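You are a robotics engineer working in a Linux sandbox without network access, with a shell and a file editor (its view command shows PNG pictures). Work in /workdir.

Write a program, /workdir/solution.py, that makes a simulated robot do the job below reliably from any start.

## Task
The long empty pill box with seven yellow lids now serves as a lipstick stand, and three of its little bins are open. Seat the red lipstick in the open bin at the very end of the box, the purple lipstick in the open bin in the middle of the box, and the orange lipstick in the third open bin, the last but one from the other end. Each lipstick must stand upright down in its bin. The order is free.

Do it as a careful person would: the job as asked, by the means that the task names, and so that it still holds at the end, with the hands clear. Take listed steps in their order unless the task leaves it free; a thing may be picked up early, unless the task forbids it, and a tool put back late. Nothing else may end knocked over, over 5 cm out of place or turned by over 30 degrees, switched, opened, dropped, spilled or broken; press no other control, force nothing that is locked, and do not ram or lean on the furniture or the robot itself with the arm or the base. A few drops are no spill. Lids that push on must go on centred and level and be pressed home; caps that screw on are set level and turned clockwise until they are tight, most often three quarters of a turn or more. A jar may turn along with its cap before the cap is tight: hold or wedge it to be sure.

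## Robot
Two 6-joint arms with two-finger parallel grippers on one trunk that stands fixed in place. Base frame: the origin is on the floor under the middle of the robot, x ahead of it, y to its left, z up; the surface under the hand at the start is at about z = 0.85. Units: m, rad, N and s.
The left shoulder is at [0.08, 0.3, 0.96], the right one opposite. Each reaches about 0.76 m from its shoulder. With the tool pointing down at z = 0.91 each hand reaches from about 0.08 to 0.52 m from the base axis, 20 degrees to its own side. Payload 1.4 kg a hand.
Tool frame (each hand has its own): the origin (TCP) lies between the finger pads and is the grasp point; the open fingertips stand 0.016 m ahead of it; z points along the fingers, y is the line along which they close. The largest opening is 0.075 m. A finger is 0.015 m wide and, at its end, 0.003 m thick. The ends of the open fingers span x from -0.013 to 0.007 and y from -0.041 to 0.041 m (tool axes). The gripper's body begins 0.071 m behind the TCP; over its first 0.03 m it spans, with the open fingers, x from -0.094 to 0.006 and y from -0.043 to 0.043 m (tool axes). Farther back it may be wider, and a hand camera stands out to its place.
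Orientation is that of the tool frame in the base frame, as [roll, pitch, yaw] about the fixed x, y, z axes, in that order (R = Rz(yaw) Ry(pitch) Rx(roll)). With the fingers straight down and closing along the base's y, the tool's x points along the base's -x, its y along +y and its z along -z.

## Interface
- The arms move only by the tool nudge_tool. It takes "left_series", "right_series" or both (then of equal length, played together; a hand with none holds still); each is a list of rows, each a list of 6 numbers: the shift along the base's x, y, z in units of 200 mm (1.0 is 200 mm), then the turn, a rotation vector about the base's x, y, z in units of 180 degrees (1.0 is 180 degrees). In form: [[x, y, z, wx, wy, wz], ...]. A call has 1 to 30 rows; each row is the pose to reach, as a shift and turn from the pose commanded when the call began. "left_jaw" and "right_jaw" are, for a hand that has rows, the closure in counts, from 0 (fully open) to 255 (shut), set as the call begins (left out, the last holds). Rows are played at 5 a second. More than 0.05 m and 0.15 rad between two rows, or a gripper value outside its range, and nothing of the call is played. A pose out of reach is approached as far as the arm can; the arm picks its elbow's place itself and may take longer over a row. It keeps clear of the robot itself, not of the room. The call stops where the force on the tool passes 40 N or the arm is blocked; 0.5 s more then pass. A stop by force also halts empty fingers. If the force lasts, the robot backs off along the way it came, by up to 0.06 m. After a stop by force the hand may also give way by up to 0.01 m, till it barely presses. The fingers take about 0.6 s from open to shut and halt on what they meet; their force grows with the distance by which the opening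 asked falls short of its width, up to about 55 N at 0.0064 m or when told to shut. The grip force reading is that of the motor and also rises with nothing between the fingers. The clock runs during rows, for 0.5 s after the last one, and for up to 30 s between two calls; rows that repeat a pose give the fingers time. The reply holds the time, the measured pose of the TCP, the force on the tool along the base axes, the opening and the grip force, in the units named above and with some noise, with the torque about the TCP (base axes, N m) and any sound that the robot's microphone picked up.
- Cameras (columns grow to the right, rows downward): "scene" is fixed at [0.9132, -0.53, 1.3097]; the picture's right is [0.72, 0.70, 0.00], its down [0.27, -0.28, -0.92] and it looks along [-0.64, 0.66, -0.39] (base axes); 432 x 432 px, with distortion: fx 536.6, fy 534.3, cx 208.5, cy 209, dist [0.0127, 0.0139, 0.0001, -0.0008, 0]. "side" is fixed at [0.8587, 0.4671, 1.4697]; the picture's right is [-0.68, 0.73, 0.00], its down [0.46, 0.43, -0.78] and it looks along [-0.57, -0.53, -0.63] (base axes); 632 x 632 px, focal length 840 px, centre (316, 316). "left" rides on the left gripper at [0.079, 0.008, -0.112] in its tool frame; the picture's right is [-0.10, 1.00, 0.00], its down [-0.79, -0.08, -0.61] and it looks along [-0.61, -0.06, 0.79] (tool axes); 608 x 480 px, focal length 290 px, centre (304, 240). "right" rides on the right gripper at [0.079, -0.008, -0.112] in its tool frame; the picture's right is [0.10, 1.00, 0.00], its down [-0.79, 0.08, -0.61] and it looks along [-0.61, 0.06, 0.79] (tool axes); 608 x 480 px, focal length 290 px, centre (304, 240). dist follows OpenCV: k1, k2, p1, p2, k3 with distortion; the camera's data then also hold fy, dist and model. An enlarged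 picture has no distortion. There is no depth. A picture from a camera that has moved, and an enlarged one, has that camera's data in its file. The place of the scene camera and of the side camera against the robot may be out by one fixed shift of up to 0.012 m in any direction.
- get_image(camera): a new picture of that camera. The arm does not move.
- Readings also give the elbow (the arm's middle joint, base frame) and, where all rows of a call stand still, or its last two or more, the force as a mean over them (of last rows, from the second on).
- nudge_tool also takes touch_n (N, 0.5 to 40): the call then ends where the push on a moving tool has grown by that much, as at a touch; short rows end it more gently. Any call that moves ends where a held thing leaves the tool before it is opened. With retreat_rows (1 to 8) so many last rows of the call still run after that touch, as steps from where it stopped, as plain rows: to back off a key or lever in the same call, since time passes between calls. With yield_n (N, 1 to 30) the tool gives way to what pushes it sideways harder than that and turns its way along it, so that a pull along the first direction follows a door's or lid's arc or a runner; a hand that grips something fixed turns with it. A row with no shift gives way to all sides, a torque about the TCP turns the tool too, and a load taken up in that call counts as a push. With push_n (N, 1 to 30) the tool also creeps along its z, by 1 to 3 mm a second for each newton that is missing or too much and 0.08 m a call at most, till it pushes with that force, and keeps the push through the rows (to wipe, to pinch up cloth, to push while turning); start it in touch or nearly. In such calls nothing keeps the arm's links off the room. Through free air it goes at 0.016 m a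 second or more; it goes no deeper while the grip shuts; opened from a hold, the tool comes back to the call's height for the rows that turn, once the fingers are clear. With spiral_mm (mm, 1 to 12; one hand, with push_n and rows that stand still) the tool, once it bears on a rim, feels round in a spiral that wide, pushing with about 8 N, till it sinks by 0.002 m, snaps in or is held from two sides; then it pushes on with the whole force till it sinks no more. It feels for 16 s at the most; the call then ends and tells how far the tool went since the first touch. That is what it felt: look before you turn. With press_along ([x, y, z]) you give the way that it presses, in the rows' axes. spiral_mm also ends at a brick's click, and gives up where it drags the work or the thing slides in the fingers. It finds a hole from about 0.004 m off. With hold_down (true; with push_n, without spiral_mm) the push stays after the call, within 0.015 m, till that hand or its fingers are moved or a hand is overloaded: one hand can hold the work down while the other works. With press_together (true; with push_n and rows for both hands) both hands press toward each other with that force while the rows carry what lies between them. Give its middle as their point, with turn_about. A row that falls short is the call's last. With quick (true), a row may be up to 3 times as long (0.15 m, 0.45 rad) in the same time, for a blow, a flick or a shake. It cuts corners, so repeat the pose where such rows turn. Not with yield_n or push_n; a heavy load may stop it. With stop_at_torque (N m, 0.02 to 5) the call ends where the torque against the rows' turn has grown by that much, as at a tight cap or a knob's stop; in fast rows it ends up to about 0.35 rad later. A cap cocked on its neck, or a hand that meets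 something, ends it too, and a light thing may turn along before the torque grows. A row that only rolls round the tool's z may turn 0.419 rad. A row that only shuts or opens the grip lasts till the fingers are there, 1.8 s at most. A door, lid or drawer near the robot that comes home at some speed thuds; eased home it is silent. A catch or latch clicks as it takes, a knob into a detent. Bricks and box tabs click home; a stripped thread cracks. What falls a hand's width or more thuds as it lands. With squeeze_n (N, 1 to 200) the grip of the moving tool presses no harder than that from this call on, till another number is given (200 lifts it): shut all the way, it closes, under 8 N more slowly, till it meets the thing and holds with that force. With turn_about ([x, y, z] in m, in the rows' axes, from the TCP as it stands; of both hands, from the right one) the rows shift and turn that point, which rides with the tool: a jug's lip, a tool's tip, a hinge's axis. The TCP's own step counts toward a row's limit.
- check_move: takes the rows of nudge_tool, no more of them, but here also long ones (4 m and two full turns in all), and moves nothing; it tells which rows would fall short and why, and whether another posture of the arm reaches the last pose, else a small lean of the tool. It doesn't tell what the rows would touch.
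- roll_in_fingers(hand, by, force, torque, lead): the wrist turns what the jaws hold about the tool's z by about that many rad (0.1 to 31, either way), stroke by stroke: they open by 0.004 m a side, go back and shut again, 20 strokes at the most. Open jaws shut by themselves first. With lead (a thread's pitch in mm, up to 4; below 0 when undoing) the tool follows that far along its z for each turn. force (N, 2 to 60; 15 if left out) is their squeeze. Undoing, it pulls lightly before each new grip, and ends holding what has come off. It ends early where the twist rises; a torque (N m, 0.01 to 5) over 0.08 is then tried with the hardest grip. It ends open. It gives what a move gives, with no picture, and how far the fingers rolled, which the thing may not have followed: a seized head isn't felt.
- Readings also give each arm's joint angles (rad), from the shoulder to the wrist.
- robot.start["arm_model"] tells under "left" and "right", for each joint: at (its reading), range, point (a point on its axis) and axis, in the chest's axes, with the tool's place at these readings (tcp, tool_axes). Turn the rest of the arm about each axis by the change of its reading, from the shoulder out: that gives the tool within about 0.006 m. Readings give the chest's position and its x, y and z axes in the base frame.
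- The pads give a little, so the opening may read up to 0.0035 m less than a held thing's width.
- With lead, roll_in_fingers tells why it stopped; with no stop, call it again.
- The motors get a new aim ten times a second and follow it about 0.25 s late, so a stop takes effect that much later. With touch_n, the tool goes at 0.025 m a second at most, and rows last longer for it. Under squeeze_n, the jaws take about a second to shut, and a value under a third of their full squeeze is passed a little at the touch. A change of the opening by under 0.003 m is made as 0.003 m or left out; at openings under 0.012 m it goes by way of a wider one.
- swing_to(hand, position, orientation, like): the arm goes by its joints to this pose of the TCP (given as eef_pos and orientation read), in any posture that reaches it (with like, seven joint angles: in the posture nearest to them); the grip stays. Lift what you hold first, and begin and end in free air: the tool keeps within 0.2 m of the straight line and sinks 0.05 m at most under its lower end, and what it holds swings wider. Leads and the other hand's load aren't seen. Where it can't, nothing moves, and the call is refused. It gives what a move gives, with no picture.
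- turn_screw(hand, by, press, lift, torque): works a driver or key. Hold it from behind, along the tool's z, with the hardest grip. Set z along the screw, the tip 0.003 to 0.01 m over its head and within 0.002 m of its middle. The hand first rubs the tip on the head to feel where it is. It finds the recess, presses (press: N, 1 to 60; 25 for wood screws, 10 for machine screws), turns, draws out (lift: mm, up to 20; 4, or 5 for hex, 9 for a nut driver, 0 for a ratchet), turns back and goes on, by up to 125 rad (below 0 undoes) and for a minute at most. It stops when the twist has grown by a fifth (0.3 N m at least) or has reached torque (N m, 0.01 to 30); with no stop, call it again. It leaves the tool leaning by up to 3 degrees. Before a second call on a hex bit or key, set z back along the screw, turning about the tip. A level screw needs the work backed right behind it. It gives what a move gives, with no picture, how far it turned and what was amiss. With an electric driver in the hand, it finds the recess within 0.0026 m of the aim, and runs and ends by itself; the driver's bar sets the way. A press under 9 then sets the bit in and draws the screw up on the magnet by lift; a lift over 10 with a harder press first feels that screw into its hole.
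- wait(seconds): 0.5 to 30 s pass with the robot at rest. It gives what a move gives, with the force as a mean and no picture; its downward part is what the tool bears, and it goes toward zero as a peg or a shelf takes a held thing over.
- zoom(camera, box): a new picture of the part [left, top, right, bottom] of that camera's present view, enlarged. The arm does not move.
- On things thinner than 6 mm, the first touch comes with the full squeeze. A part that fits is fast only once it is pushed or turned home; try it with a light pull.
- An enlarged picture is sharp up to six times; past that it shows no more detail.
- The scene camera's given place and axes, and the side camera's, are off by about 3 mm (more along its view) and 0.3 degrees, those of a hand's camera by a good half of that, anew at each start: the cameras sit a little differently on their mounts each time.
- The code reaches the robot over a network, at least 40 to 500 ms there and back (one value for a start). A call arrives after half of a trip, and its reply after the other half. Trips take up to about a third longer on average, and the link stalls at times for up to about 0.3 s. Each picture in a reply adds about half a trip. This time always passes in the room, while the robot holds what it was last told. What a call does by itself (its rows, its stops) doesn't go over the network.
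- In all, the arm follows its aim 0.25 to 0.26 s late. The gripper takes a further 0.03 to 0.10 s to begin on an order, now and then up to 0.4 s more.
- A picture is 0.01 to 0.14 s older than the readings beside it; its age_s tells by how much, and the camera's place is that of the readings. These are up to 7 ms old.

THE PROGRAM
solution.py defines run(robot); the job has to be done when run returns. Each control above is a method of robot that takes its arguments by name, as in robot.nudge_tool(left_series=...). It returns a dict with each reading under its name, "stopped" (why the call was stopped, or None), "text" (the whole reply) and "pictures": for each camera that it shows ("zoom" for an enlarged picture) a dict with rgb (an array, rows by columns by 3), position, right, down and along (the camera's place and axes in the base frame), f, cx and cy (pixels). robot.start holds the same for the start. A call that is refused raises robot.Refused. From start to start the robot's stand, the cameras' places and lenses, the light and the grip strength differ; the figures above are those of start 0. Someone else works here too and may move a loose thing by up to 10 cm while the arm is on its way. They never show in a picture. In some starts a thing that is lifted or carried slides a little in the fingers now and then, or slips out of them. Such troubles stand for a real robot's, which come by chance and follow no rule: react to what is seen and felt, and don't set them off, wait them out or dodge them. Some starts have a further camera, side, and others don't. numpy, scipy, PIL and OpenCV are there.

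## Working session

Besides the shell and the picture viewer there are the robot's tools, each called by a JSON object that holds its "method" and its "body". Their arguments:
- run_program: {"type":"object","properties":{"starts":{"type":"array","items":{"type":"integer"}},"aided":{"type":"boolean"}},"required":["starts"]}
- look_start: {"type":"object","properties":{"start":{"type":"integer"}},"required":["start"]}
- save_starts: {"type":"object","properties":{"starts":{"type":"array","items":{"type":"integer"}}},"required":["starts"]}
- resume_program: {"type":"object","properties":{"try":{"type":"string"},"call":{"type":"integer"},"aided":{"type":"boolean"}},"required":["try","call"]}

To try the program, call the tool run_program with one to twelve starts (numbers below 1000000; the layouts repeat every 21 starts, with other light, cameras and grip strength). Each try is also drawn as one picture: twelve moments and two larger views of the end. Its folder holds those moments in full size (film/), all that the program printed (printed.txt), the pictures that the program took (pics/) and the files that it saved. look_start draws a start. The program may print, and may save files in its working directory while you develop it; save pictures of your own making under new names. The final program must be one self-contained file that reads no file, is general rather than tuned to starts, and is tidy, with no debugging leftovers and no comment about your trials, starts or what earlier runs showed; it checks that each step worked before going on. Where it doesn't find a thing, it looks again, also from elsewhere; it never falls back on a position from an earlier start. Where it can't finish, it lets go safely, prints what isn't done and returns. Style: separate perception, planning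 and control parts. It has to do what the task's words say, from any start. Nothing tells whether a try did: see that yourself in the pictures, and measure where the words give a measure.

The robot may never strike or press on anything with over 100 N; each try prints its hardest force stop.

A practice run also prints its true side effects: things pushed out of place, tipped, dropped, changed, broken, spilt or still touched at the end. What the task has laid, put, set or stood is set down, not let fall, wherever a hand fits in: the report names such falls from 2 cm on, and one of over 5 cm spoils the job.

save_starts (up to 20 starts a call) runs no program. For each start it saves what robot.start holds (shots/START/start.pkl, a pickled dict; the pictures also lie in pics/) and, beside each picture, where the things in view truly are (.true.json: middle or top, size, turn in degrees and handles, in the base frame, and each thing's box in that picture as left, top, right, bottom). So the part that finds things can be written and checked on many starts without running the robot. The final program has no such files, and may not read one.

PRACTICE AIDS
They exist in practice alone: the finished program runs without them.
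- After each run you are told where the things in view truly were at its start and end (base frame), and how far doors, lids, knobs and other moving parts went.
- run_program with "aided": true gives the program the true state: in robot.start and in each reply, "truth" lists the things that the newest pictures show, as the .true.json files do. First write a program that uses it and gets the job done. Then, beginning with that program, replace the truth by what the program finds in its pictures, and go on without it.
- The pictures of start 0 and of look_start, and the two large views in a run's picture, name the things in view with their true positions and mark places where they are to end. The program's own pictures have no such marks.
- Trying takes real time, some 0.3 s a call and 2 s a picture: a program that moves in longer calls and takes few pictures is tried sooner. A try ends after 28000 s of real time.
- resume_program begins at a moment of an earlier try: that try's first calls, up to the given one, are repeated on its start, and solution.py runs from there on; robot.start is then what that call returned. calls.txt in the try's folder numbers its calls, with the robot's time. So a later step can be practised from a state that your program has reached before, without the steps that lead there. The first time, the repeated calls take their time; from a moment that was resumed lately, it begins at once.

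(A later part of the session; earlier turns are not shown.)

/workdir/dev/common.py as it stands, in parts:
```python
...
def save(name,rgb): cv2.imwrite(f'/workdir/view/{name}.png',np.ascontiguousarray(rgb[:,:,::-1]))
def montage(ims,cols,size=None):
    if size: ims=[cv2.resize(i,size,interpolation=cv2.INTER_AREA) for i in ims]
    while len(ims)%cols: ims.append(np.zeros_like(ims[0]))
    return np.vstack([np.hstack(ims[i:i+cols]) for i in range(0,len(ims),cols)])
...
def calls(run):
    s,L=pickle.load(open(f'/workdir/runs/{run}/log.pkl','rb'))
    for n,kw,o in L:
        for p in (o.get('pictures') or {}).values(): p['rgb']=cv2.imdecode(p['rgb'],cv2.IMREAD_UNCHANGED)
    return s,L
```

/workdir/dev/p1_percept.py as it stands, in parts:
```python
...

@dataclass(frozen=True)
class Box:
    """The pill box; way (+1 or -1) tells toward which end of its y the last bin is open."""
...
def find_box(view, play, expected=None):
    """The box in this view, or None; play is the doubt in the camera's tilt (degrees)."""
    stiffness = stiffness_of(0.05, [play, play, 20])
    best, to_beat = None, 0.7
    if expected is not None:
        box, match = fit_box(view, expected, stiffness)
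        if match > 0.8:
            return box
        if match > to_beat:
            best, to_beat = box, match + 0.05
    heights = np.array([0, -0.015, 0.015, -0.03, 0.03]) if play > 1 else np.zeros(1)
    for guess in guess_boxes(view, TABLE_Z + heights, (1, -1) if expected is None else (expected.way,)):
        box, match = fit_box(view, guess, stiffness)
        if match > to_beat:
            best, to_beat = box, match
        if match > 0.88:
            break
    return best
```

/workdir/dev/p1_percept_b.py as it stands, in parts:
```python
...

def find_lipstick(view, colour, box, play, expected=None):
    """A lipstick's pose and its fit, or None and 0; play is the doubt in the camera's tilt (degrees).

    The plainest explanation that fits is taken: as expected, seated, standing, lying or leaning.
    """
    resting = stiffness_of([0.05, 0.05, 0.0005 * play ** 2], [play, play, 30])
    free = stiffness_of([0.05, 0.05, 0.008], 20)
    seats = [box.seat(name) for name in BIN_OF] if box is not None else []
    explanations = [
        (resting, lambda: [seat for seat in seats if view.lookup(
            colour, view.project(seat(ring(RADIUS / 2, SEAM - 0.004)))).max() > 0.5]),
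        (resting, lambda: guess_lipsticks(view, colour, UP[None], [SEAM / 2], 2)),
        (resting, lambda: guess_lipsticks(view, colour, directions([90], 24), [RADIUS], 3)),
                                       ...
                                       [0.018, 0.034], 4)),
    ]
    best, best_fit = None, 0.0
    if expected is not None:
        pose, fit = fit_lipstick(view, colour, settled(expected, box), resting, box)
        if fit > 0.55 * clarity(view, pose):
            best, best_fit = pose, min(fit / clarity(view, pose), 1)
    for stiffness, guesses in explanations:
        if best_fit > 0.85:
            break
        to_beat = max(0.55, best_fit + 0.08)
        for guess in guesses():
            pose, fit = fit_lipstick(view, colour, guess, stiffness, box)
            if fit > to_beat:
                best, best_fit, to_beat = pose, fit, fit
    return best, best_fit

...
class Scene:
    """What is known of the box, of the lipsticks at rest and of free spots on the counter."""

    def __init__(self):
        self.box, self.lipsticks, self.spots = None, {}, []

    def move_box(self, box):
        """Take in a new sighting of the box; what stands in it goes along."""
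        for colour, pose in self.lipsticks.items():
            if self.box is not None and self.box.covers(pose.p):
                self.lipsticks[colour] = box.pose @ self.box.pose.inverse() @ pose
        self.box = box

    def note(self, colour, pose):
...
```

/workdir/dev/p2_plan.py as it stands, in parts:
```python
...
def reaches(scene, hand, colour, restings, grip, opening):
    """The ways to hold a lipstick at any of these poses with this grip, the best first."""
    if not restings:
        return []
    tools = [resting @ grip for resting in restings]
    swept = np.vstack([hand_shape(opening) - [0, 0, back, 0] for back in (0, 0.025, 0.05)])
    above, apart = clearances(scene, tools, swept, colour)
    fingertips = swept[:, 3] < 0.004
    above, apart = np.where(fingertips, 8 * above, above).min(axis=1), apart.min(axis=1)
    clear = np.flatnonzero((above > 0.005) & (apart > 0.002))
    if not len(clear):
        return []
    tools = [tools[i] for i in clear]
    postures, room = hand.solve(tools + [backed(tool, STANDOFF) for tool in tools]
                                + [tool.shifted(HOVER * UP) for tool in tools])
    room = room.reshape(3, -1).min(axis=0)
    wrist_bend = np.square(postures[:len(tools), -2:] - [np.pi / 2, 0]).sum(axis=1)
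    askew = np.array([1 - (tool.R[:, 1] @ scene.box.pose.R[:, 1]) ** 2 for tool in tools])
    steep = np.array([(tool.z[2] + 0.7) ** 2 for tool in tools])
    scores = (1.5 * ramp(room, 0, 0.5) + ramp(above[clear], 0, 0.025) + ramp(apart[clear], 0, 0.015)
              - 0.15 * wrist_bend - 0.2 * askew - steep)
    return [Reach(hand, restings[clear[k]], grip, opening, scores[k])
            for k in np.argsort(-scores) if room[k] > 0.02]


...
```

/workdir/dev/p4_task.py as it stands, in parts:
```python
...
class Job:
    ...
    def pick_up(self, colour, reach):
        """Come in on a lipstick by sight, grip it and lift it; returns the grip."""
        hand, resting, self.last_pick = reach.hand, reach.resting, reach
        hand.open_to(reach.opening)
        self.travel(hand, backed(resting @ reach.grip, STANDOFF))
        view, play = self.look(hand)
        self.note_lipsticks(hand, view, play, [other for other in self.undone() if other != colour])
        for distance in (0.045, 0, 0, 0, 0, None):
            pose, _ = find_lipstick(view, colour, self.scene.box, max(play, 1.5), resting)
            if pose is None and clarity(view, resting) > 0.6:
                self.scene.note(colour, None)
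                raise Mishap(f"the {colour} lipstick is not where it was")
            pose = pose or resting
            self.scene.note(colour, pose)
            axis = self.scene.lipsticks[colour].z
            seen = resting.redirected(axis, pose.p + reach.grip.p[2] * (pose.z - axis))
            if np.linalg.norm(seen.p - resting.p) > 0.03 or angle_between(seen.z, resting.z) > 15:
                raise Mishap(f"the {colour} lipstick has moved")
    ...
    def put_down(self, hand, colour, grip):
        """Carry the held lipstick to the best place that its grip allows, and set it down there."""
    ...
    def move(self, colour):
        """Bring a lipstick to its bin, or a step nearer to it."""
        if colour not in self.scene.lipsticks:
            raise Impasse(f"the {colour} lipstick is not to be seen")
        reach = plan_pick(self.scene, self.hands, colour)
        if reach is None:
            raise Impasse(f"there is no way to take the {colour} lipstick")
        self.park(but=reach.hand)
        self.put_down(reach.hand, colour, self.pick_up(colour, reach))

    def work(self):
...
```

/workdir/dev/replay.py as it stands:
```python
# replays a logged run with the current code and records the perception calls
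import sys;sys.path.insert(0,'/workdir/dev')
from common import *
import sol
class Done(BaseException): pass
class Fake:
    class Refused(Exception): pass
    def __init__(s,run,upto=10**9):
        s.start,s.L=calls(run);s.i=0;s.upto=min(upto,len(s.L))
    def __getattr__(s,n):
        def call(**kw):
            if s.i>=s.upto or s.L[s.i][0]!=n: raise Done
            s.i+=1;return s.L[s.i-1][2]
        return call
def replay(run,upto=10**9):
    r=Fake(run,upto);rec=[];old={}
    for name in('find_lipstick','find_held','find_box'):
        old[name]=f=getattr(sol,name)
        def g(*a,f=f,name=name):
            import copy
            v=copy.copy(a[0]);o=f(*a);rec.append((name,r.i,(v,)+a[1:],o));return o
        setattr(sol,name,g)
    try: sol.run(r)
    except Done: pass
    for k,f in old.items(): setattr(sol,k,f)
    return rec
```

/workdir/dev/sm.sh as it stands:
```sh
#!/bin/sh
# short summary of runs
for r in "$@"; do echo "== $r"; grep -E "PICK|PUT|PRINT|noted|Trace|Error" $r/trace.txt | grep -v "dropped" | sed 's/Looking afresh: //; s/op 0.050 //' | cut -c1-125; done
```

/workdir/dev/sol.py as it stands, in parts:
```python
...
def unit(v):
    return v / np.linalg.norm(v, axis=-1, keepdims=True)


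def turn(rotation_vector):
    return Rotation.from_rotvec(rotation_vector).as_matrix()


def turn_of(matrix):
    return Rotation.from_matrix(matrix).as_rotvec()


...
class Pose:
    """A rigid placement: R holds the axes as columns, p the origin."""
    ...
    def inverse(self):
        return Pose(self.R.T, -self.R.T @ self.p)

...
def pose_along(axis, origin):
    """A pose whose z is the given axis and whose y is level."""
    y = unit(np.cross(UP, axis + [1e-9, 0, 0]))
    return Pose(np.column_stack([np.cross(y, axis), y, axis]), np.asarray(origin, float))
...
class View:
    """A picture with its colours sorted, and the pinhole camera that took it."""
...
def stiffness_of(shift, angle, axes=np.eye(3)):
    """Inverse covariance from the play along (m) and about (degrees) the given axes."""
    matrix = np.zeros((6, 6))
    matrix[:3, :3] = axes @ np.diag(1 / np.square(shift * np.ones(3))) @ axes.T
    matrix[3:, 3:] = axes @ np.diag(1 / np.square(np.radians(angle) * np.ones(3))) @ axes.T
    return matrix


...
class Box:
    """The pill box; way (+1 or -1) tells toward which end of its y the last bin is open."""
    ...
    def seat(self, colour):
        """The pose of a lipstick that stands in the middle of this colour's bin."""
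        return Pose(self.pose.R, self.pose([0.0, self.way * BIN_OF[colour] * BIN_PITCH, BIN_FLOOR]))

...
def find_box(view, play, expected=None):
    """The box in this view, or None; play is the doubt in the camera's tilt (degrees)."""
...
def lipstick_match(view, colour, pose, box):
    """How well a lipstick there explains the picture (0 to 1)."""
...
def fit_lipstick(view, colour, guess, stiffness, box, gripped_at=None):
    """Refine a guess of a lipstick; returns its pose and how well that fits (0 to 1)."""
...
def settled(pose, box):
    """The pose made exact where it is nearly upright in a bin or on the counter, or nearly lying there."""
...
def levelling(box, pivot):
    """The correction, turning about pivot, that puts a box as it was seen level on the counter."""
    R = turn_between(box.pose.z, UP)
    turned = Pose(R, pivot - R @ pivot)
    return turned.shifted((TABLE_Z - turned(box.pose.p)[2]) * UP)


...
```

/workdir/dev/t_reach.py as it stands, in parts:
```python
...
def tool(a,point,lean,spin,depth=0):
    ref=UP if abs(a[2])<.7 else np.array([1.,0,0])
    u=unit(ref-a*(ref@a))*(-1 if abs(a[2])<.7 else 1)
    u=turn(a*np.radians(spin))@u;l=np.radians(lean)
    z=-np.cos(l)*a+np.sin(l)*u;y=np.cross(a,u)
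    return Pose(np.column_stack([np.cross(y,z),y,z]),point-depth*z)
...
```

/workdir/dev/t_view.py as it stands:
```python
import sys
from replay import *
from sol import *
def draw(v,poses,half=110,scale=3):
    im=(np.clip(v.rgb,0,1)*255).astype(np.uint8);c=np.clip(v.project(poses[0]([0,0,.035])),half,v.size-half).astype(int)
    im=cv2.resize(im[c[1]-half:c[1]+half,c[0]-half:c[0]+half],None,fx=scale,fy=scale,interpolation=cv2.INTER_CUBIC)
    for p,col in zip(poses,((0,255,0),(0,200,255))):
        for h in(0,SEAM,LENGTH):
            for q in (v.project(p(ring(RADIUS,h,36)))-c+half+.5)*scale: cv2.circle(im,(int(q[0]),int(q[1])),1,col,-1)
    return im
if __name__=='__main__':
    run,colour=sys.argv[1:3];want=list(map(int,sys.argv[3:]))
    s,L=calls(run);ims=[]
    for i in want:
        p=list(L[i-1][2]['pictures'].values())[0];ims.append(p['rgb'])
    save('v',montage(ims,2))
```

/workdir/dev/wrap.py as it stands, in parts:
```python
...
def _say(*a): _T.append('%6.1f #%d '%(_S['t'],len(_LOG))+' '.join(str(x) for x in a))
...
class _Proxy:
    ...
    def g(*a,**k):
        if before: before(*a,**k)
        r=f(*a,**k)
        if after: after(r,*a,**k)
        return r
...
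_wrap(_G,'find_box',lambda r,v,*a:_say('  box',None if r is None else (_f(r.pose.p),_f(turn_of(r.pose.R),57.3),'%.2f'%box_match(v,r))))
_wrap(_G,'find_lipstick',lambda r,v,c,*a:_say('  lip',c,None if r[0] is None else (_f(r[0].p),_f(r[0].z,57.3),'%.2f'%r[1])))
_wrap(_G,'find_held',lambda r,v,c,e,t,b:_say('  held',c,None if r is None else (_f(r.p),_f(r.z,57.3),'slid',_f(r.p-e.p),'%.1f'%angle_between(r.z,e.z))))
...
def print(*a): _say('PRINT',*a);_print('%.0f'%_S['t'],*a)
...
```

```bash
cd /workdir/dev; cat > t_track.py <<'E'
from replay import *
from sol import *
import sol_v14,replay as rp
from t_view import draw
s,L=calls('016_start55');ims=[]
import re
T=open('/workdir/runs/016_start55/trace.txt').read().split('\n')
for i,ex,ax in((183,[603.2,37.3,861.1],[-.5,-57.3,0]),(214,[603.4,37.7,861.1],[-.8,-57.3,0]),(245,[602.5,37.8,861],[-.7,-57.3,0])):
    e=[l for l in T if 'error' in l and int(l.split('#')[1].split()[0])<=i][-1];print(e)
    side=e.split()[3];num=np.array(re.findall(r'-?\d+\.\d+',e.split(side)[1]),float)
    b=[l for l in T if ' box (' in l and int(l.split('#')[1].split()[0])<=i][-1];bn=np.array(re.findall(r'-?\d+\.\d+',b.split('box')[1]),float)
    box=Box(Pose(turn([0,0,bn[5]/57.3]),np.r_[bn[:2]/1e3,.85]),1)
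    o=L[i-1][2];v=View(o['pictures'][side]);j=i-1
    while side+'_eef_pos' not in L[j][2]: j-=1
    o=L[j][2];rd=Pose(Rotation.from_euler('xyz',o[side+'_orientation']).as_matrix(),np.array(o[side+'_eef_pos']))
    tr=Pose(turn(num[3:]/57.3)@rd.R,rd.p+num[:3]/1e3);v.camera=tr@rd.inverse()@v.camera
    exp=pose_along(unit(np.array(ax)),np.array(ex)/1e3)
    for hd in(30,5,2):
        p,f=fit_lipstick(v,'purple',settled(exp,box),stiffness_of([.05,.05,.0011],[1.5,1.5,hd]),box);print(i,hd,p.p*1e3,p.z*57.3,f)
    ims.append(draw(v,[p,exp]))
save('v',montage(ims,3))
E
python t_track.py
```

```text
 364.9 #179   error left [-6.6 9.7 -12.1] [1.2 2.0 1.0]
183 30 [603.8425  37.4012 859.93  ] [ -0.8481 -57.2934  -0.2046] 0.7354216956430748
183 5 [603.8103  37.4085 859.9481] [ -0.8428 -57.2934  -0.2118] 0.7384795953010864
183 2 [603.7444  37.4156 860.0274] [ -0.7458 -57.2944  -0.2915] 0.7354216956430748
 437.1 #210   error left [-6.6 9.5 -12.1] [1.2 2.0 1.1]
214 30 [603.6413  37.4727 860.4815] [  0.5273 -57.2945  -0.5909] 0.7292674309987338
214 5 [603.6386  37.4092 860.4783] [  0.2156 -57.2978  -0.4595] 0.7323510279702038
214 2 [603.9443  37.3805 860.3682] [ -0.2932 -57.2986  -0.2664] 0.7354216956430748
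 509.8 #241   error left [-7.6 9.3 -12.3] [1.2 2.0 1.2]
245 30 [603.1774  37.5567 859.9896] [ -0.4607 -57.2979  -0.173 ] 0.7323510279702038
245 5 [603.2404  37.5453 859.9866] [ -0.5571 -57.297   -0.178 ] 0.7323510279702038
245 2 [603.2832  37.5396 859.9553] [ -0.6115 -57.2965  -0.148 ] 0.7323510279702038
```

View /workdir/view/v.png

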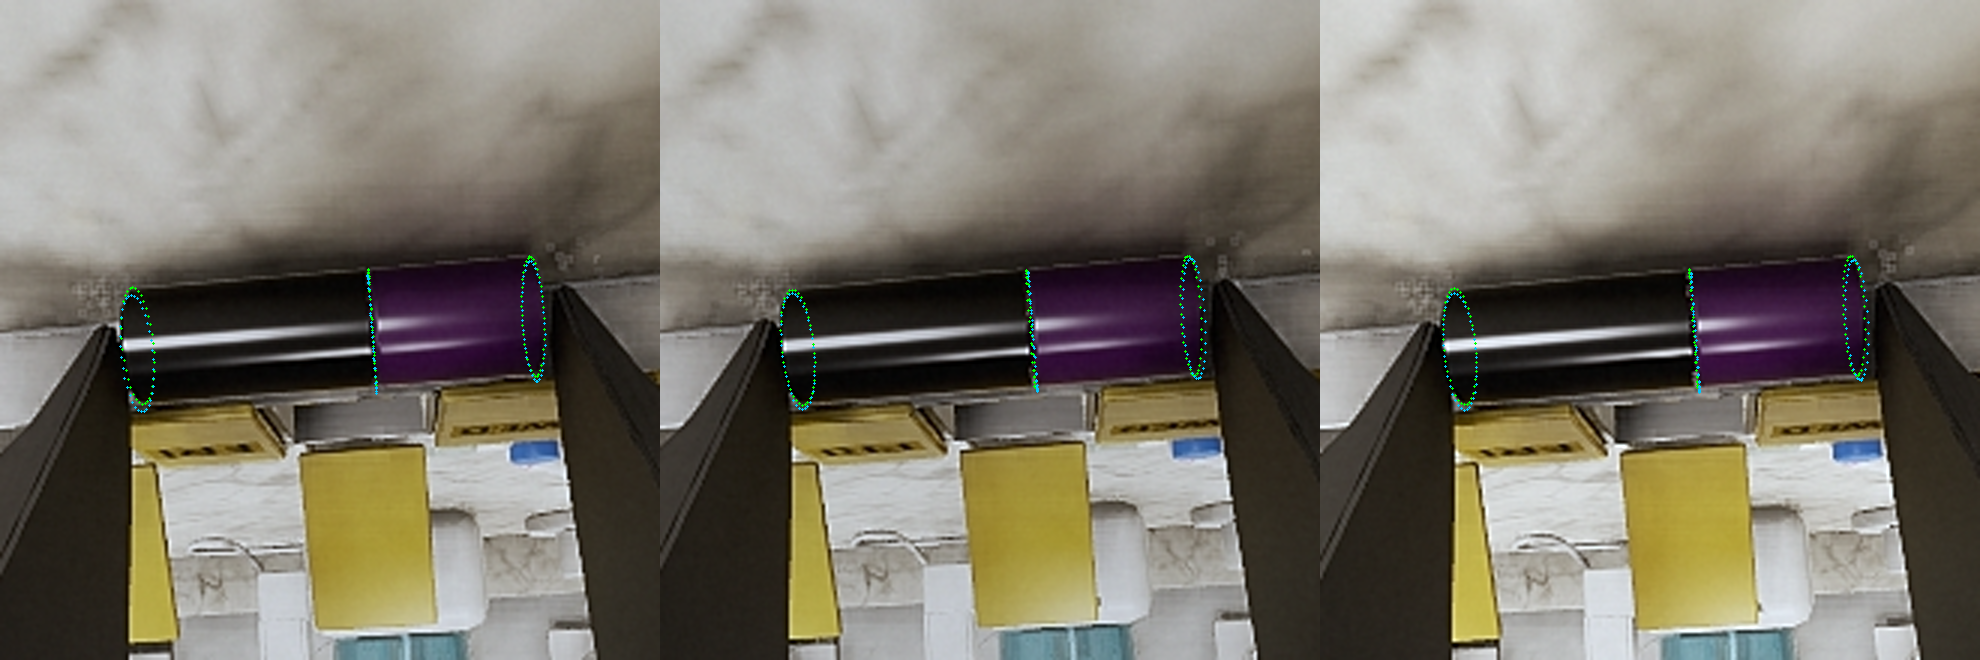

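```bash
cd /workdir/dev; python - <<'E'
def sub(f,a,b):
    s=open(f).read();assert s.count(a)==1,(f,a,s.count(a));open(f,'w').write(s.replace(a,b))
sub('p1_percept.py','''        if match > to_beat:
            best, to_beat = box, match + 0.05
''','''        best, to_beat = box if match > to_beat else None, 0.8
''')
sub('p1_percept_b.py','''def find_lipstick(view, colour, box, play, expected=None):
    """A lipstick's pose and its fit, or None and 0; play is the doubt in the camera's tilt (degrees).

    The plainest explanation that fits is taken: as expected, seated, standing, lying or leaning.
''','''def find_lipstick(view, colour, box, play, expected=None, enough=0.85):
    """A lipstick's pose and its fit, or None and 0; play is the doubt in the camera's tilt (degrees).

    The plainest explanation that fits well enough is taken: as expected, seated, standing, lying
    or leaning.
''')
sub('p1_percept_b.py','if best_fit > 0.85:','if best_fit > enough:')
sub('p1_percept_b.py','''    """What is known of the box, of the lipsticks at rest and of free spots on the counter."""

    def __init__(self):
        self.box, self.lipsticks, self.spots = None, {}, []
''','''    """What is known of the box, the lipsticks at rest, free spots and tool poses that have failed."""

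    def __init__(self):
        self.box, self.lipsticks, self.spots, self.failures = None, {}, [], []
''')
sub('p2_plan.py','''@dataclass
class Reach:''','''def keeps_failing(scene, tool):
    return sum(np.linalg.norm(tool.p - failed.p) < 0.02 and np.linalg.norm(turn_of(tool.R @ failed.R.T)) < 0.4
               for failed in scene.failures) >= 2


@dataclass
class Reach:''')
sub('p2_plan.py','''    clear = np.flatnonzero((above > 0.005) & (apart > 0.002))
    if not len(clear):
''','''    clear = [i for i in np.flatnonzero((above > 0.005) & (apart > 0.002)) if not keeps_failing(scene, tools[i])]
    if not clear:
''')
sub('p4_task.py','''            pose, _ = find_lipstick(view, colour, self.scene.box, max(play, 1.5), resting)
''','''            pose, _ = find_lipstick(view, colour, self.scene.box, max(play, 1.5), resting,
                                    enough=0.85 if distance else 0.6)
''')
sub('p4_task.py','''        self.put_down(reach.hand, colour, self.pick_up(colour, reach))
''','''        try:
            grip = self.pick_up(colour, reach)
        except Mishap:
            self.scene.failures.append(reach.resting @ reach.grip)
            raise
        self.put_down(reach.hand, colour, grip)
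''')
sub('wrap.py',"lambda r,v,c,*a:_say('  lip'","lambda r,v,c,*a,**k:_say('  lip'")
sub('replay.py',"def g(*a,f=f,name=name):","def g(*a,f=f,name=name,**k):")
sub('replay.py',"o=f(*a);","o=f(*a,**k);")
E
sed -i "s/^SCEN=.*/SCEN=['wall',None,'wall']/" x_awk.py; ./mk.sh x_awk.py
```

```text
1332 sol.py
```

{"method": "run_program", "body": {"starts": [55,56]}}

```text
start 55: the program ran to its end; ended at 467 s after 252 calls; force stops 0; side effects: none; picture: runs/017_start55/film.png
truly, at the start (base frame, m): red lipstick middle [0.53, 0.12, 0.882], turned -90.0 degrees; monday cell of the morning pill box top [0.63, 0.095, 0.853], turned -90.0 degrees; purple lipstick middle [0.53, 0.0, 0.882], turned -90.0 degrees; thursday cell of the morning pill box top [0.63, 0.0, 0.853], turned -90.0 degrees; orange lipstick middle [0.53, -0.12, 0.882], turned -90.0 degrees; saturday cell of the morning pill box top [0.63, -0.063, 0.853], turned -90.0 degrees; lipstick cap middle [0.53, 0.12, 0.899], turned -90.0 degrees; lipstick cap middle [0.53, -0.12, 0.899], turned -90.0 degrees; oils drawer middle [0.621, 0.314, 0.716], slid to 0.0 (shut 0.0, open 0.312); cuticle pusher middle [0.705, 0.298, 0.854], turned -86.0 degrees; sunday lid of the morning pill box middle [0.627, -0.095, 0.872], turned to -0.0 degrees (shut 0.0, open 115.0); battery drawer middle [0.621, -0.164, 0.716], slid to 0.0 (shut 0.0, open 0.312); monday lid of the evening pill box middle [0.516, -0.605, 0.872], turned to -0.0 degrees (shut 0.0, open 115.0); lipstick cap middle [0.53, 0.0, 0.899], turned -90.0 degrees; rechargeable battery middle [0.722, -0.259, 0.857], turned 80.0 degrees; tuesday lid of the morning pill box middle [0.627, 0.064, 0.872], turned to -0.0 degrees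 (shut 0.0, open 115.0)
truly, at the end (base frame, m): red lipstick middle [0.653, 0.09, 0.885], turned -81.0 degrees; monday cell of the morning pill box top [0.651, 0.09, 0.853], turned -93.0 degrees; purple lipstick middle [0.65, -0.005, 0.885], turned -155.0 degrees; thursday cell of the morning pill box top [0.647, -0.005, 0.853], turned -93.0 degrees; orange lipstick middle [0.642, -0.067, 0.885], turned -59.0 degrees; saturday cell of the morning pill box top [0.644, -0.069, 0.853], turned -93.0 degrees; lipstick cap middle [0.653, 0.09, 0.902], turned -81.0 degrees; sunday lid of the morning pill box middle [0.639, -0.1, 0.872], turned to -0.0 degrees (shut 0.0, open 115.0); cuticle pusher middle [0.705, 0.298, 0.854], turned -86.0 degrees; lipstick cap middle [0.642, -0.067, 0.902], turned -59.0 degrees; rechargeable battery middle [0.722, -0.259, 0.857], turned 80.0 degrees; monday lid of the morning pill box middle [0.682, 0.088, 0.892], turned to 115.0 degrees (shut 0.0, open 115.0); tuesday lid of the morning pill box middle [0.647, 0.058, 0.872], turned to -0.0 degrees (shut 0.0, open 115.0); monday lid of the evening pill box middle [0.516, -0.605, 0.872], turned to -0.0 degrees (shut 0.0, open 115.0); rechargeable battery middle [0.722, -0.199, 0.857], turned -82.0 degrees; rechargeable battery middle [0.738, -0.291, 0.857], turned -70.0 degrees
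truly, parts that move: oils drawer slides from 0 (shut) to 312 (open) mm: 0 at the start, 0 to 0 on the way, 0 at the end; sunday lid of the morning pill box turns from 0 (shut) to 115 (open) degrees: -0 at the start, -0 to -0 on the way, -0 at the end; battery drawer slides from 0 (shut) to 312 (open) mm: 0 at the start, 0 to 0 on the way, 0 at the end; monday lid of the evening pill box turns from 0 (shut) to 115 (open) degrees: -0 at the start, -0 to -0 on the way, -0 at the end; tuesday lid of the morning pill box turns from 0 (shut) to 115 (open) degrees: -0 at the start, -0 to -0 on the way, -0 at the end; monday lid of the morning pill box turns from 0 (shut) to 115 (open) degrees: 115 at the start, 115 to 115 on the way, 115 at the end; saturday lid of the morning pill box turns from 0 (shut) to 115 (open) degrees: 115 at the start, 115 to 115 on the way, 115 at the end; wednesday lid of the morning pill box turns from 0 (shut) to 115 (open) degrees: -0 at the start, -0 to -0 on the way, -0 at the end
217 Looking afresh: scenario wall laid.
223 Looking afresh: there is no way to take the orange lipstick.
223 Looking afresh: there is no way to take the purple lipstick.
467 All three lipsticks stand in their bins.

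start 56: the program ran to its end; ended at 532 s after 279 calls; force stops 0; side effects: none; picture: runs/017_start56/film.png
truly, at the start (base frame, m): red lipstick middle [0.48, 0.12, 0.882], turned -90.0 degrees; monday cell of the morning pill box top [0.58, 0.095, 0.853], turned -90.0 degrees; purple lipstick middle [0.48, 0.0, 0.882], turned -90.0 degrees; thursday cell of the morning pill box top [0.58, 0.0, 0.853], turned -90.0 degrees; orange lipstick middle [0.48, -0.12, 0.882], turned -90.0 degrees; saturday cell of the morning pill box top [0.58, -0.063, 0.853], turned -90.0 degrees; lipstick cap middle [0.48, 0.12, 0.899], turned -90.0 degrees; lipstick cap middle [0.48, -0.12, 0.899], turned -90.0 degrees; oils drawer middle [0.571, 0.314, 0.716], slid to 0.0 (shut 0.0, open 0.312); cuticle pusher middle [0.655, 0.298, 0.854], turned -86.0 degrees; sunday lid of the morning pill box middle [0.577, -0.095, 0.872], turned to -0.0 degrees (shut 0.0, open 115.0); battery drawer middle [0.571, -0.164, 0.716], slid to 0.0 (shut 0.0, open 0.312); monday lid of the morning pill box middle [0.611, 0.095, 0.892], turned to 115.0 degrees (shut 0.0, open 115.0); tuesday lid of the morning pill box middle [0.577, 0.064, 0.872], turned to -0.0 degrees (shut 0.0, open 115.0); monday lid of the evening pill box middle [0.466, -0.605, 0.872], turned to -0.0 degrees (shut 0.0, open 115.0); lipstick cap middle [0.48, 0.0, 0.899], turned -90.0 degrees
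truly, at the end (base frame, m): red lipstick middle [0.604, 0.088, 0.885], turned -127.0 degrees; monday cell of the morning pill box top [0.604, 0.087, 0.853], turned -95.0 degrees; purple lipstick middle [0.598, -0.011, 0.885], turned -115.0 degrees; thursday cell of the morning pill box top [0.596, -0.008, 0.853], turned -95.0 degrees; orange lipstick middle [0.59, -0.07, 0.885], turned -69.0 degrees; saturday cell of the morning pill box top [0.59, -0.071, 0.853], turned -95.0 degrees; sunday lid of the morning pill box middle [0.584, -0.102, 0.872], turned to -0.0 degrees (shut 0.0, open 115.0); cuticle pusher middle [0.655, 0.298, 0.854], turned -86.0 degrees; lipstick cap middle [0.604, 0.088, 0.902], turned -125.0 degrees; lipstick cap middle [0.59, -0.07, 0.902], turned -71.0 degrees; rechargeable battery middle [0.672, -0.259, 0.857], turned 80.0 degrees; rechargeable battery middle [0.672, -0.199, 0.857], turned -82.0 degrees; rechargeable battery middle [0.688, -0.291, 0.857], turned -70.0 degrees; saturday lid of the morning pill box middle [0.621, -0.074, 0.892], turned to 115.0 degrees (shut 0.0, open 115.0); monday lid of the morning pill box middle [0.635, 0.084, 0.892], turned to 115.0 degrees (shut 0.0, open 115.0); rechargeable battery middle [0.688, -0.229, 0.857], turned -102.0 degrees
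truly, parts that move: oils drawer slides from 0 (shut) to 312 (open) mm: 0 at the start, 0 to 0 on the way, 0 at the end; sunday lid of the morning pill box turns from 0 (shut) to 115 (open) degrees: -0 at the start, -0 to -0 on the way, -0 at the end; battery drawer slides from 0 (shut) to 312 (open) mm: 0 at the start, 0 to 0 on the way, 0 at the end; monday lid of the morning pill box turns from 0 (shut) to 115 (open) degrees: 115 at the start, 115 to 115 on the way, 115 at the end; tuesday lid of the morning pill box turns from 0 (shut) to 115 (open) degrees: -0 at the start, -0 to -0 on the way, -0 at the end; monday lid of the evening pill box turns from 0 (shut) to 115 (open) degrees: -0 at the start, -0 to -0 on the way, -0 at the end; saturday lid of the morning pill box turns from 0 (shut) to 115 (open) degrees: 115 at the start, 115 to 115 on the way, 115 at the end; friday lid of the morning pill box turns from 0 (shut) to 115 (open) degrees: -0 at the start, -0 to -0 on the way, -0 at the end
215 Looking afresh: scenario wall laid.
265 Looking afresh: scenario wall laid.
506 Looking afresh: not seen seated: red.
532 All three lipsticks stand in their bins.
```

```bash
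cd /workdir; dev/sm.sh runs/017_start55 runs/017_start56; grep -A14 "INSPECT" runs/017_start56/trace.txt | cut -c1-150 | head -50
```

```text
== runs/017_start55
  11.4 #6   noted red [526.8 127.8 850.0] [-0.0 0.0 1.0]
  11.4 #6   noted purple [527.5 7.5 850.0] [-0.0 0.0 1.0]
  11.4 #6   noted orange [528.2 -113.2 850.0] [0.0 -0.0 1.0]
  11.4 #6 PICK red left lean 50 th 50 az -10 at [526.8 127.8 850.0] ax [-0.0 0.0 1.0] sc 3.48
  32.9 #16 PUT red left lean 49 th 49 az 1 at [626.3 97.3 853.0] ax [-0.0 -0.0 1.0] sc 3.30
  51.3 #30 PICK purple right lean -45 th 45 az -30 at [527.4 1.2 850.0] ax [0.0 0.0 1.0] sc 1.75
  81.5 #42 PUT purple right lean -45 th 45 az 89 at [466.3 73.3 860.4] ax [-0.0 -1.0 0.0] sc 3.08
 106.3 #56 PICK orange right lean 55 th 55 az -0 at [523.6 -102.9 850.0] ax [0.0 -0.0 1.0] sc 3.45
 128.8 #68 PUT orange right lean 55 th 35 az 90 at [469.5 -57.4 860.4] ax [-0.0 -1.0 0.0] sc 1.62
 152.8 #81 PRINT scenario purple wall
 152.8 #81 PICK purple left lean 180 th 40 az -1 at [472.1 65.6 860.4] ax [-0.0 -1.0 0.0] op 0.075 sc 3.43
 184.5 #93 PUT purple left lean -159 th 45 az -1 at [594.3 31.8 860.4] ax [-0.0 -1.0 0.0] op 0.075 sc 2.79
 198.9 #103 PUT purple left lean -141 th 45 az -2 at [607.8 29.2 860.4] ax [-0.0 -1.0 0.0] op 0.075 sc 2.39
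 216.6 #115 PRINT scenario wall laid.
 223.3 #121   noted purple [612.7 36.3 860.4] [-0.0 -1.0 -0.0]
 223.3 #121   noted orange [475.1 -59.7 860.4] [-0.0 -1.0 0.0]
 223.3 #121 PRINT scenario orange wall
 223.3 #121 PICK orange None
 223.3 #121 PRINT there is no way to take the orange lipstick.
 223.3 #125   noted purple [612.9 36.6 860.4] [-0.0 -1.0 0.0]
 223.3 #125   noted orange [474.3 -59.4 860.4] [-0.0 -1.0 -0.0]
 223.3 #125 PICK purple None
 223.3 #125 PRINT there is no way to take the purple lipstick.
 223.3 #129   noted purple [612.7 37.2 860.4] [-0.0 -1.0 -0.0]
 223.3 #129   noted orange [474.7 -58.6 860.4] [-0.0 -1.0 -0.0]
 223.3 #129 PICK orange right lean 55 th 35 az 89 at [474.7 -58.6 860.4] ax [-0.0 -1.0 -0.0] sc 1.57
 262.7 #149 PUT orange right lean 54 th 54 az 8 at [633.8 -59.8 853.0] ax [0.0 0.0 1.0] sc 3.47
 290.0 #166 PICK purple left lean 180 th 40 az -2 at [607.1 40.0 860.4] ax [-0.0 -1.0 0.0] op 0.075 sc 1.32
 320.0 #179 PUT purple left lean -163 th 45 az -16 at [535.9 101.6 860.4] ax [-0.3 -1.0 0.0] op 0.075 sc 3.37
 343.1 #192 PICK purple right lean -45 th 45 az 80 at [533.2 97.5 860.4] ax [-0.2 -1.0 -0.0] sc 2.98
 367.7 #203 PUT purple right lean -44 th 44 az -44 at [493.2 -113.2 850.0] ax [0.0 0.0 1.0] sc 2.02
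 393.3 #218 PICK purple left lean 55 th 55 az -20 at [499.5 -112.0 850.0] ax [-0.0 0.0 1.0] sc 3.43
 426.3 #230 PUT purple left lean 54 th 54 az -22 at [639.0 -4.3 853.0] ax [0.0 0.0 1.0] sc 1.92
 467.0 #252 PRINT All three lipsticks stand in their bins.
== runs/017_start56
  11.4 #6   noted red [480.5 122.6 850.0] [-0.0 -0.0 1.0]
  11.4 #6   noted purple [480.8 2.0 850.0] [0.0 0.0 1.0]
  11.4 #6   noted orange [482.1 -118.1 850.0] [-0.0 0.0 1.0]
  11.4 #6 PICK red left lean 55 th 55 az 10 at [480.5 122.6 850.0] ax [-0.0 -0.0 1.0] sc 3.38
  32.8 #16 PUT red left lean 54 th 36 az -90 at [420.9 102.4 860.4] ax [0.0 1.0 0.0] sc 1.55
  58.3 #29 PICK purple right lean 50 th 50 az 20 at [487.4 -5.6 850.0] ax [0.0 -0.0 1.0] sc 3.46
  88.7 #42 PUT purple right lean 49 th 49 az 1 at [582.3 2.6 853.0] ax [0.0 0.0 1.0] sc 3.23
 106.9 #55 PICK orange right lean 55 th 55 az -10 at [482.1 -118.1 850.0] ax [-0.0 0.0 1.0] sc 3.40
 125.2 #65 PUT orange right lean 54 th 36 az 89 at [450.3 -66.2 860.4] ax [-0.0 -1.0 0.0] sc 1.50
 152.1 #81 PRINT scenario red wall
 152.1 #81 PICK red left lean 180 th 30 az 1 at [421.4 104.3 860.4] ax [-0.0 1.0 -0.0] op 0.075 sc 3.43
 183.8 #93 PUT red left lean 77 th 45 az -0 at [548.7 58.5 860.4] ax [0.0 1.0 -0.0] op 0.075 sc 2.86
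 197.3 #103 PUT red left lean 6 th 45 az -5 at [562.6 51.0 860.4] ax [0.1 1.0 -0.0] op 0.075 sc 3.02
 215.0 #116 PRINT scenario wall laid.
 221.2 #122   noted red [562.1 42.4 860.4] [0.1 1.0 -0.0]
 221.2 #122   noted orange [450.5 -79.0 860.4] [0.0 -1.0 -0.0]
 221.2 #122 PRINT scenario orange wall
 221.2 #122 PICK orange right lean 180 th 40 az 0 at [450.5 -79.0 860.4] ax [0.0 -1.0 -0.0] op 0.075 sc 3.45
 246.2 #132 PUT orange right lean -5 th 45 az -1 at [554.1 -41.0 860.4] ax [-0.1 -1.0 -0.0] op 0.075 sc 2.60
 265.0 #145 PRINT scenario wall laid.
 271.8 #151   noted red [561.7 40.9 860.4] [0.1 1.0 -0.0]
 271.8 #151   noted orange [551.1 -42.9 860.4] [-0.0 -1.0 0.0]
 271.8 #151 PICK red left lean 180 th 40 az -3 at [561.7 40.9 860.4] ax [0.1 1.0 -0.0] op 0.075 sc 2.68
 297.3 #161 PUT red left lean 178 th 45 az 1 at [480.5 87.6 860.4] ax [0.0 1.0 0.0] op 0.075 sc 3.24
 317.6 #174 PICK orange right lean 180 th 40 az -2 at [552.0 -47.6 860.4] ax [-0.0 -1.0 0.0] op 0.075 sc 3.02
 346.3 #185 PUT orange right lean -31 th 45 az 0 at [482.1 -83.1 860.4] ax [-0.0 -1.0 0.0] op 0.075 sc 3.28
 366.0 #198 PICK red left lean 55 th 35 az -93 at [482.0 85.8 860.4] ax [0.1 1.0 -0.0] sc 1.11
 400.7 #214 PUT red left lean 54 th 54 az -17 at [598.6 67.5 853.0] ax [0.0 -0.0 1.0] sc 3.48
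 428.9 #231 PICK orange right lean 55 th 35 az 91 at [482.3 -82.3 860.4] ax [0.0 -1.0 0.0] sc 1.25
 462.9 #247 PUT orange right lean 53 th 53 az 7 at [583.3 -81.1 853.0] ax [0.0 -0.0 1.0] sc 3.46
 506.4 #267 PRINT not seen seated: red.
 512.3 #273   noted red [605.1 91.7 853.0] [0.0 0.0 1.0]
 532.2 #279 PRINT All three lipsticks stand in their bins.
 488.1 #261 INSPECT
 492.7 #262   follow right to [410.0 -290.0 1040.0] miss [1.3 0.2 -0.3] [0.0 -0.0 0.1] op 50.4
 497.4 #263   follow left to [491.1 20.0 981.1] miss [0.2 0.9 -0.2] [-0.0 -0.2 -0.1] op 49.7
 497.4 #264   box ('[595.0 -24.3 850.5]', '[-0.3 -0.3 -5.3]', '0.90')
 497.4 #264   error left [-3.7 -12.3 -4.4] [0.7 1.1 -1.2]
 497.4 #264   lip red ('[604.1 72.0 853.0]', '[0.0 -0.1 57.3]', '0.98')
 497.4 #264   lip purple ('[597.2 -27.6 853.0]', '[-0.1 -0.1 57.3]', '0.94')
 497.4 #264   lip orange ('[589.1 -88.1 853.0]', '[0.0 0.2 57.3]', '0.85')
 502.2 #265   follow left to [410.0 290.0 1040.0] miss [-0.6 -0.5 -3.4] [-0.1 0.7 0.2] op 49.7
 506.4 #266   follow right to [494.6 -59.9 981.1] miss [-0.7 -0.3 -0.1] [-0.1 0.1 -0.1] op 50.4
 506.4 #267   box ('[591.8 -14.9 850.2]', '[0.5 -0.2 -3.7]', '0.92')
 506.4 #267   error right [-5.7 -12.1 -3.4] [-0.4 0.2 -1.5]
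 506.4 #267   lip red ('[612.3 92.4 857.1]', '[-18.1 -16.8 51.7]', '0.78')
 506.4 #267   lip purple ('[595.2 -17.8 852.8]', '[-0.0 0.2 57.3]', '0.97')
 506.4 #267   lip orange ('[588.8 -78.3 853.0]', '[0.0 -0.1 57.3]', '0.98')
--
 512.3 #273 INSPECT
 518.3 #274   follow left to [498.2 32.5 981.1] miss [-0.1 -0.8 -0.8] [0.2 0.0 0.0] op 49.7
 518.3 #275   box ('[595.8 -10.3 861.7]', '[-1.4 0.1 -4.5]', '0.88')
 518.3 #275   error left [-1.8 3.1 -4.4] [0.6 1.2 -0.5]
 518.3 #275   lip red ('[604.5 88.0 853.0]', '[-0.1 0.3 57.3]', '0.99')
 518.3 #275   lip purple ('[599.6 -11.8 852.9]', '[0.0 0.3 57.3]', '0.93')
 518.3 #275   lip orange ('[616.5 -88.9 852.4]', '[-21.5 15.4 50.8]', '0.91')
 523.3 #276   follow left to [410.0 290.0 1040.0] miss [0.5 -0.4 -2.6] [-0.2 0.2 0.1] op 49.7
 527.5 #277   follow right to [496.4 -43.7 981.1] miss [0.3 0.4 0.5] [-0.2 -0.2 -0.2] op 50.4
 527.5 #278   box ('[591.6 -0.6 851.2]', '[0.8 2.5 -4.5]', '0.93')
 527.5 #278   error right [-0.2 2.4 -4.9] [-0.4 -0.2 -2.2]
 527.5 #278   lip red ('[605.6 93.0 852.9]', '[-0.0 0.2 57.3]', '0.81')
 527.5 #278   lip purple ('[600.1 -4.6 852.9]', '[0.0 -0.2 57.3]', '0.96')
 527.5 #278   lip orange ('[593.6 -65.4 852.8]', '[0.1 0.0 57.3]', '0.98')
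 527.5 #278 CLEAR_HANDS
```

View /workdir/runs/017_start56/film.png

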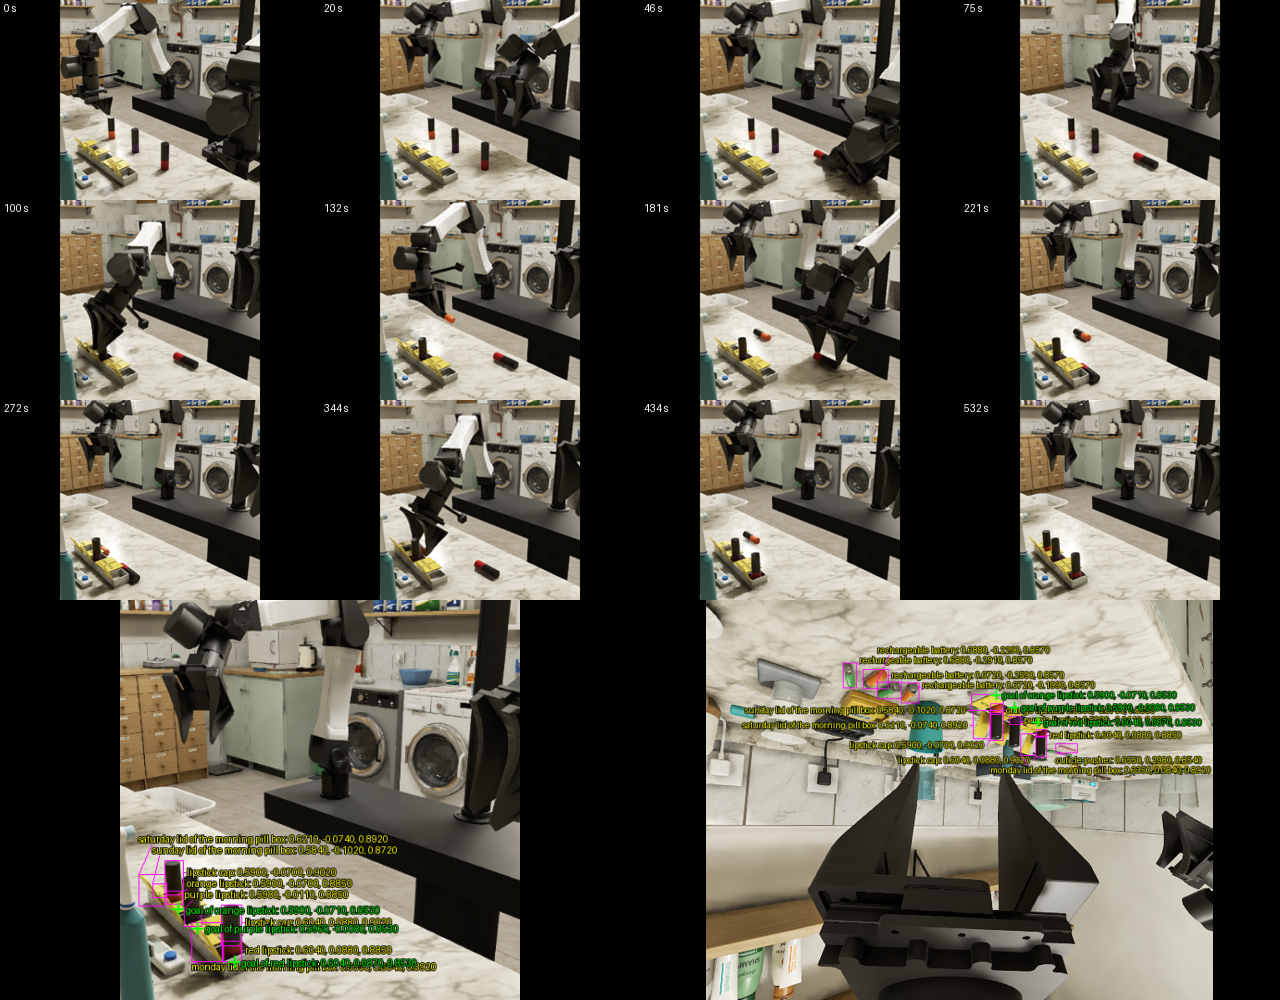

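```bash
cd /workdir/dev; cat > t_insp.py <<'E'
from replay import *
from sol import *
from t_view import draw
s,L=calls('017_start56');ims=[]
for i,c in((267,'red'),(275,'orange'),(278,'red')):
    p=list(L[i-1][2]['pictures'].values())[0];v=View(p);b=find_box(v,4.)
    k=levelling(b,v.camera.p);v.camera=k@v.camera;b=Box(k@b.pose,b.way)
    q,f=fit_lipstick(v,c,b.seat(c),stiffness_of([.05,.05,.0003],[.8,.8,30]),b)
    q2,f2=find_lipstick(v,c,b,.8)
    print(i,c,b.seat(c).inverse()(q.p),f,lipstick_match(v,c,q,b),q2.z,f2)
    ims.append(draw(v,[q,q2],half=70,scale=4))
save('v',montage(ims,3))
E
python t_insp.py
```

```text
267 red [ 0.0093  0.0102 -0.    ] 0.687044578522876 0.8796296296296295 [-0.2775 -0.2805  0.9189] 0.8825226081218281
275 orange [ 0.0016 -0.0009 -0.0001] 0.7888106377466155 0.9333333333333333 [0.0003 0.001  1.    ] 0.8476122945909572
278 red [ 0.0008  0.0011 -0.0001] 0.8176116981115724 0.8666666666666668 [-0.001  0.005  1.   ] 0.814618328112144
```

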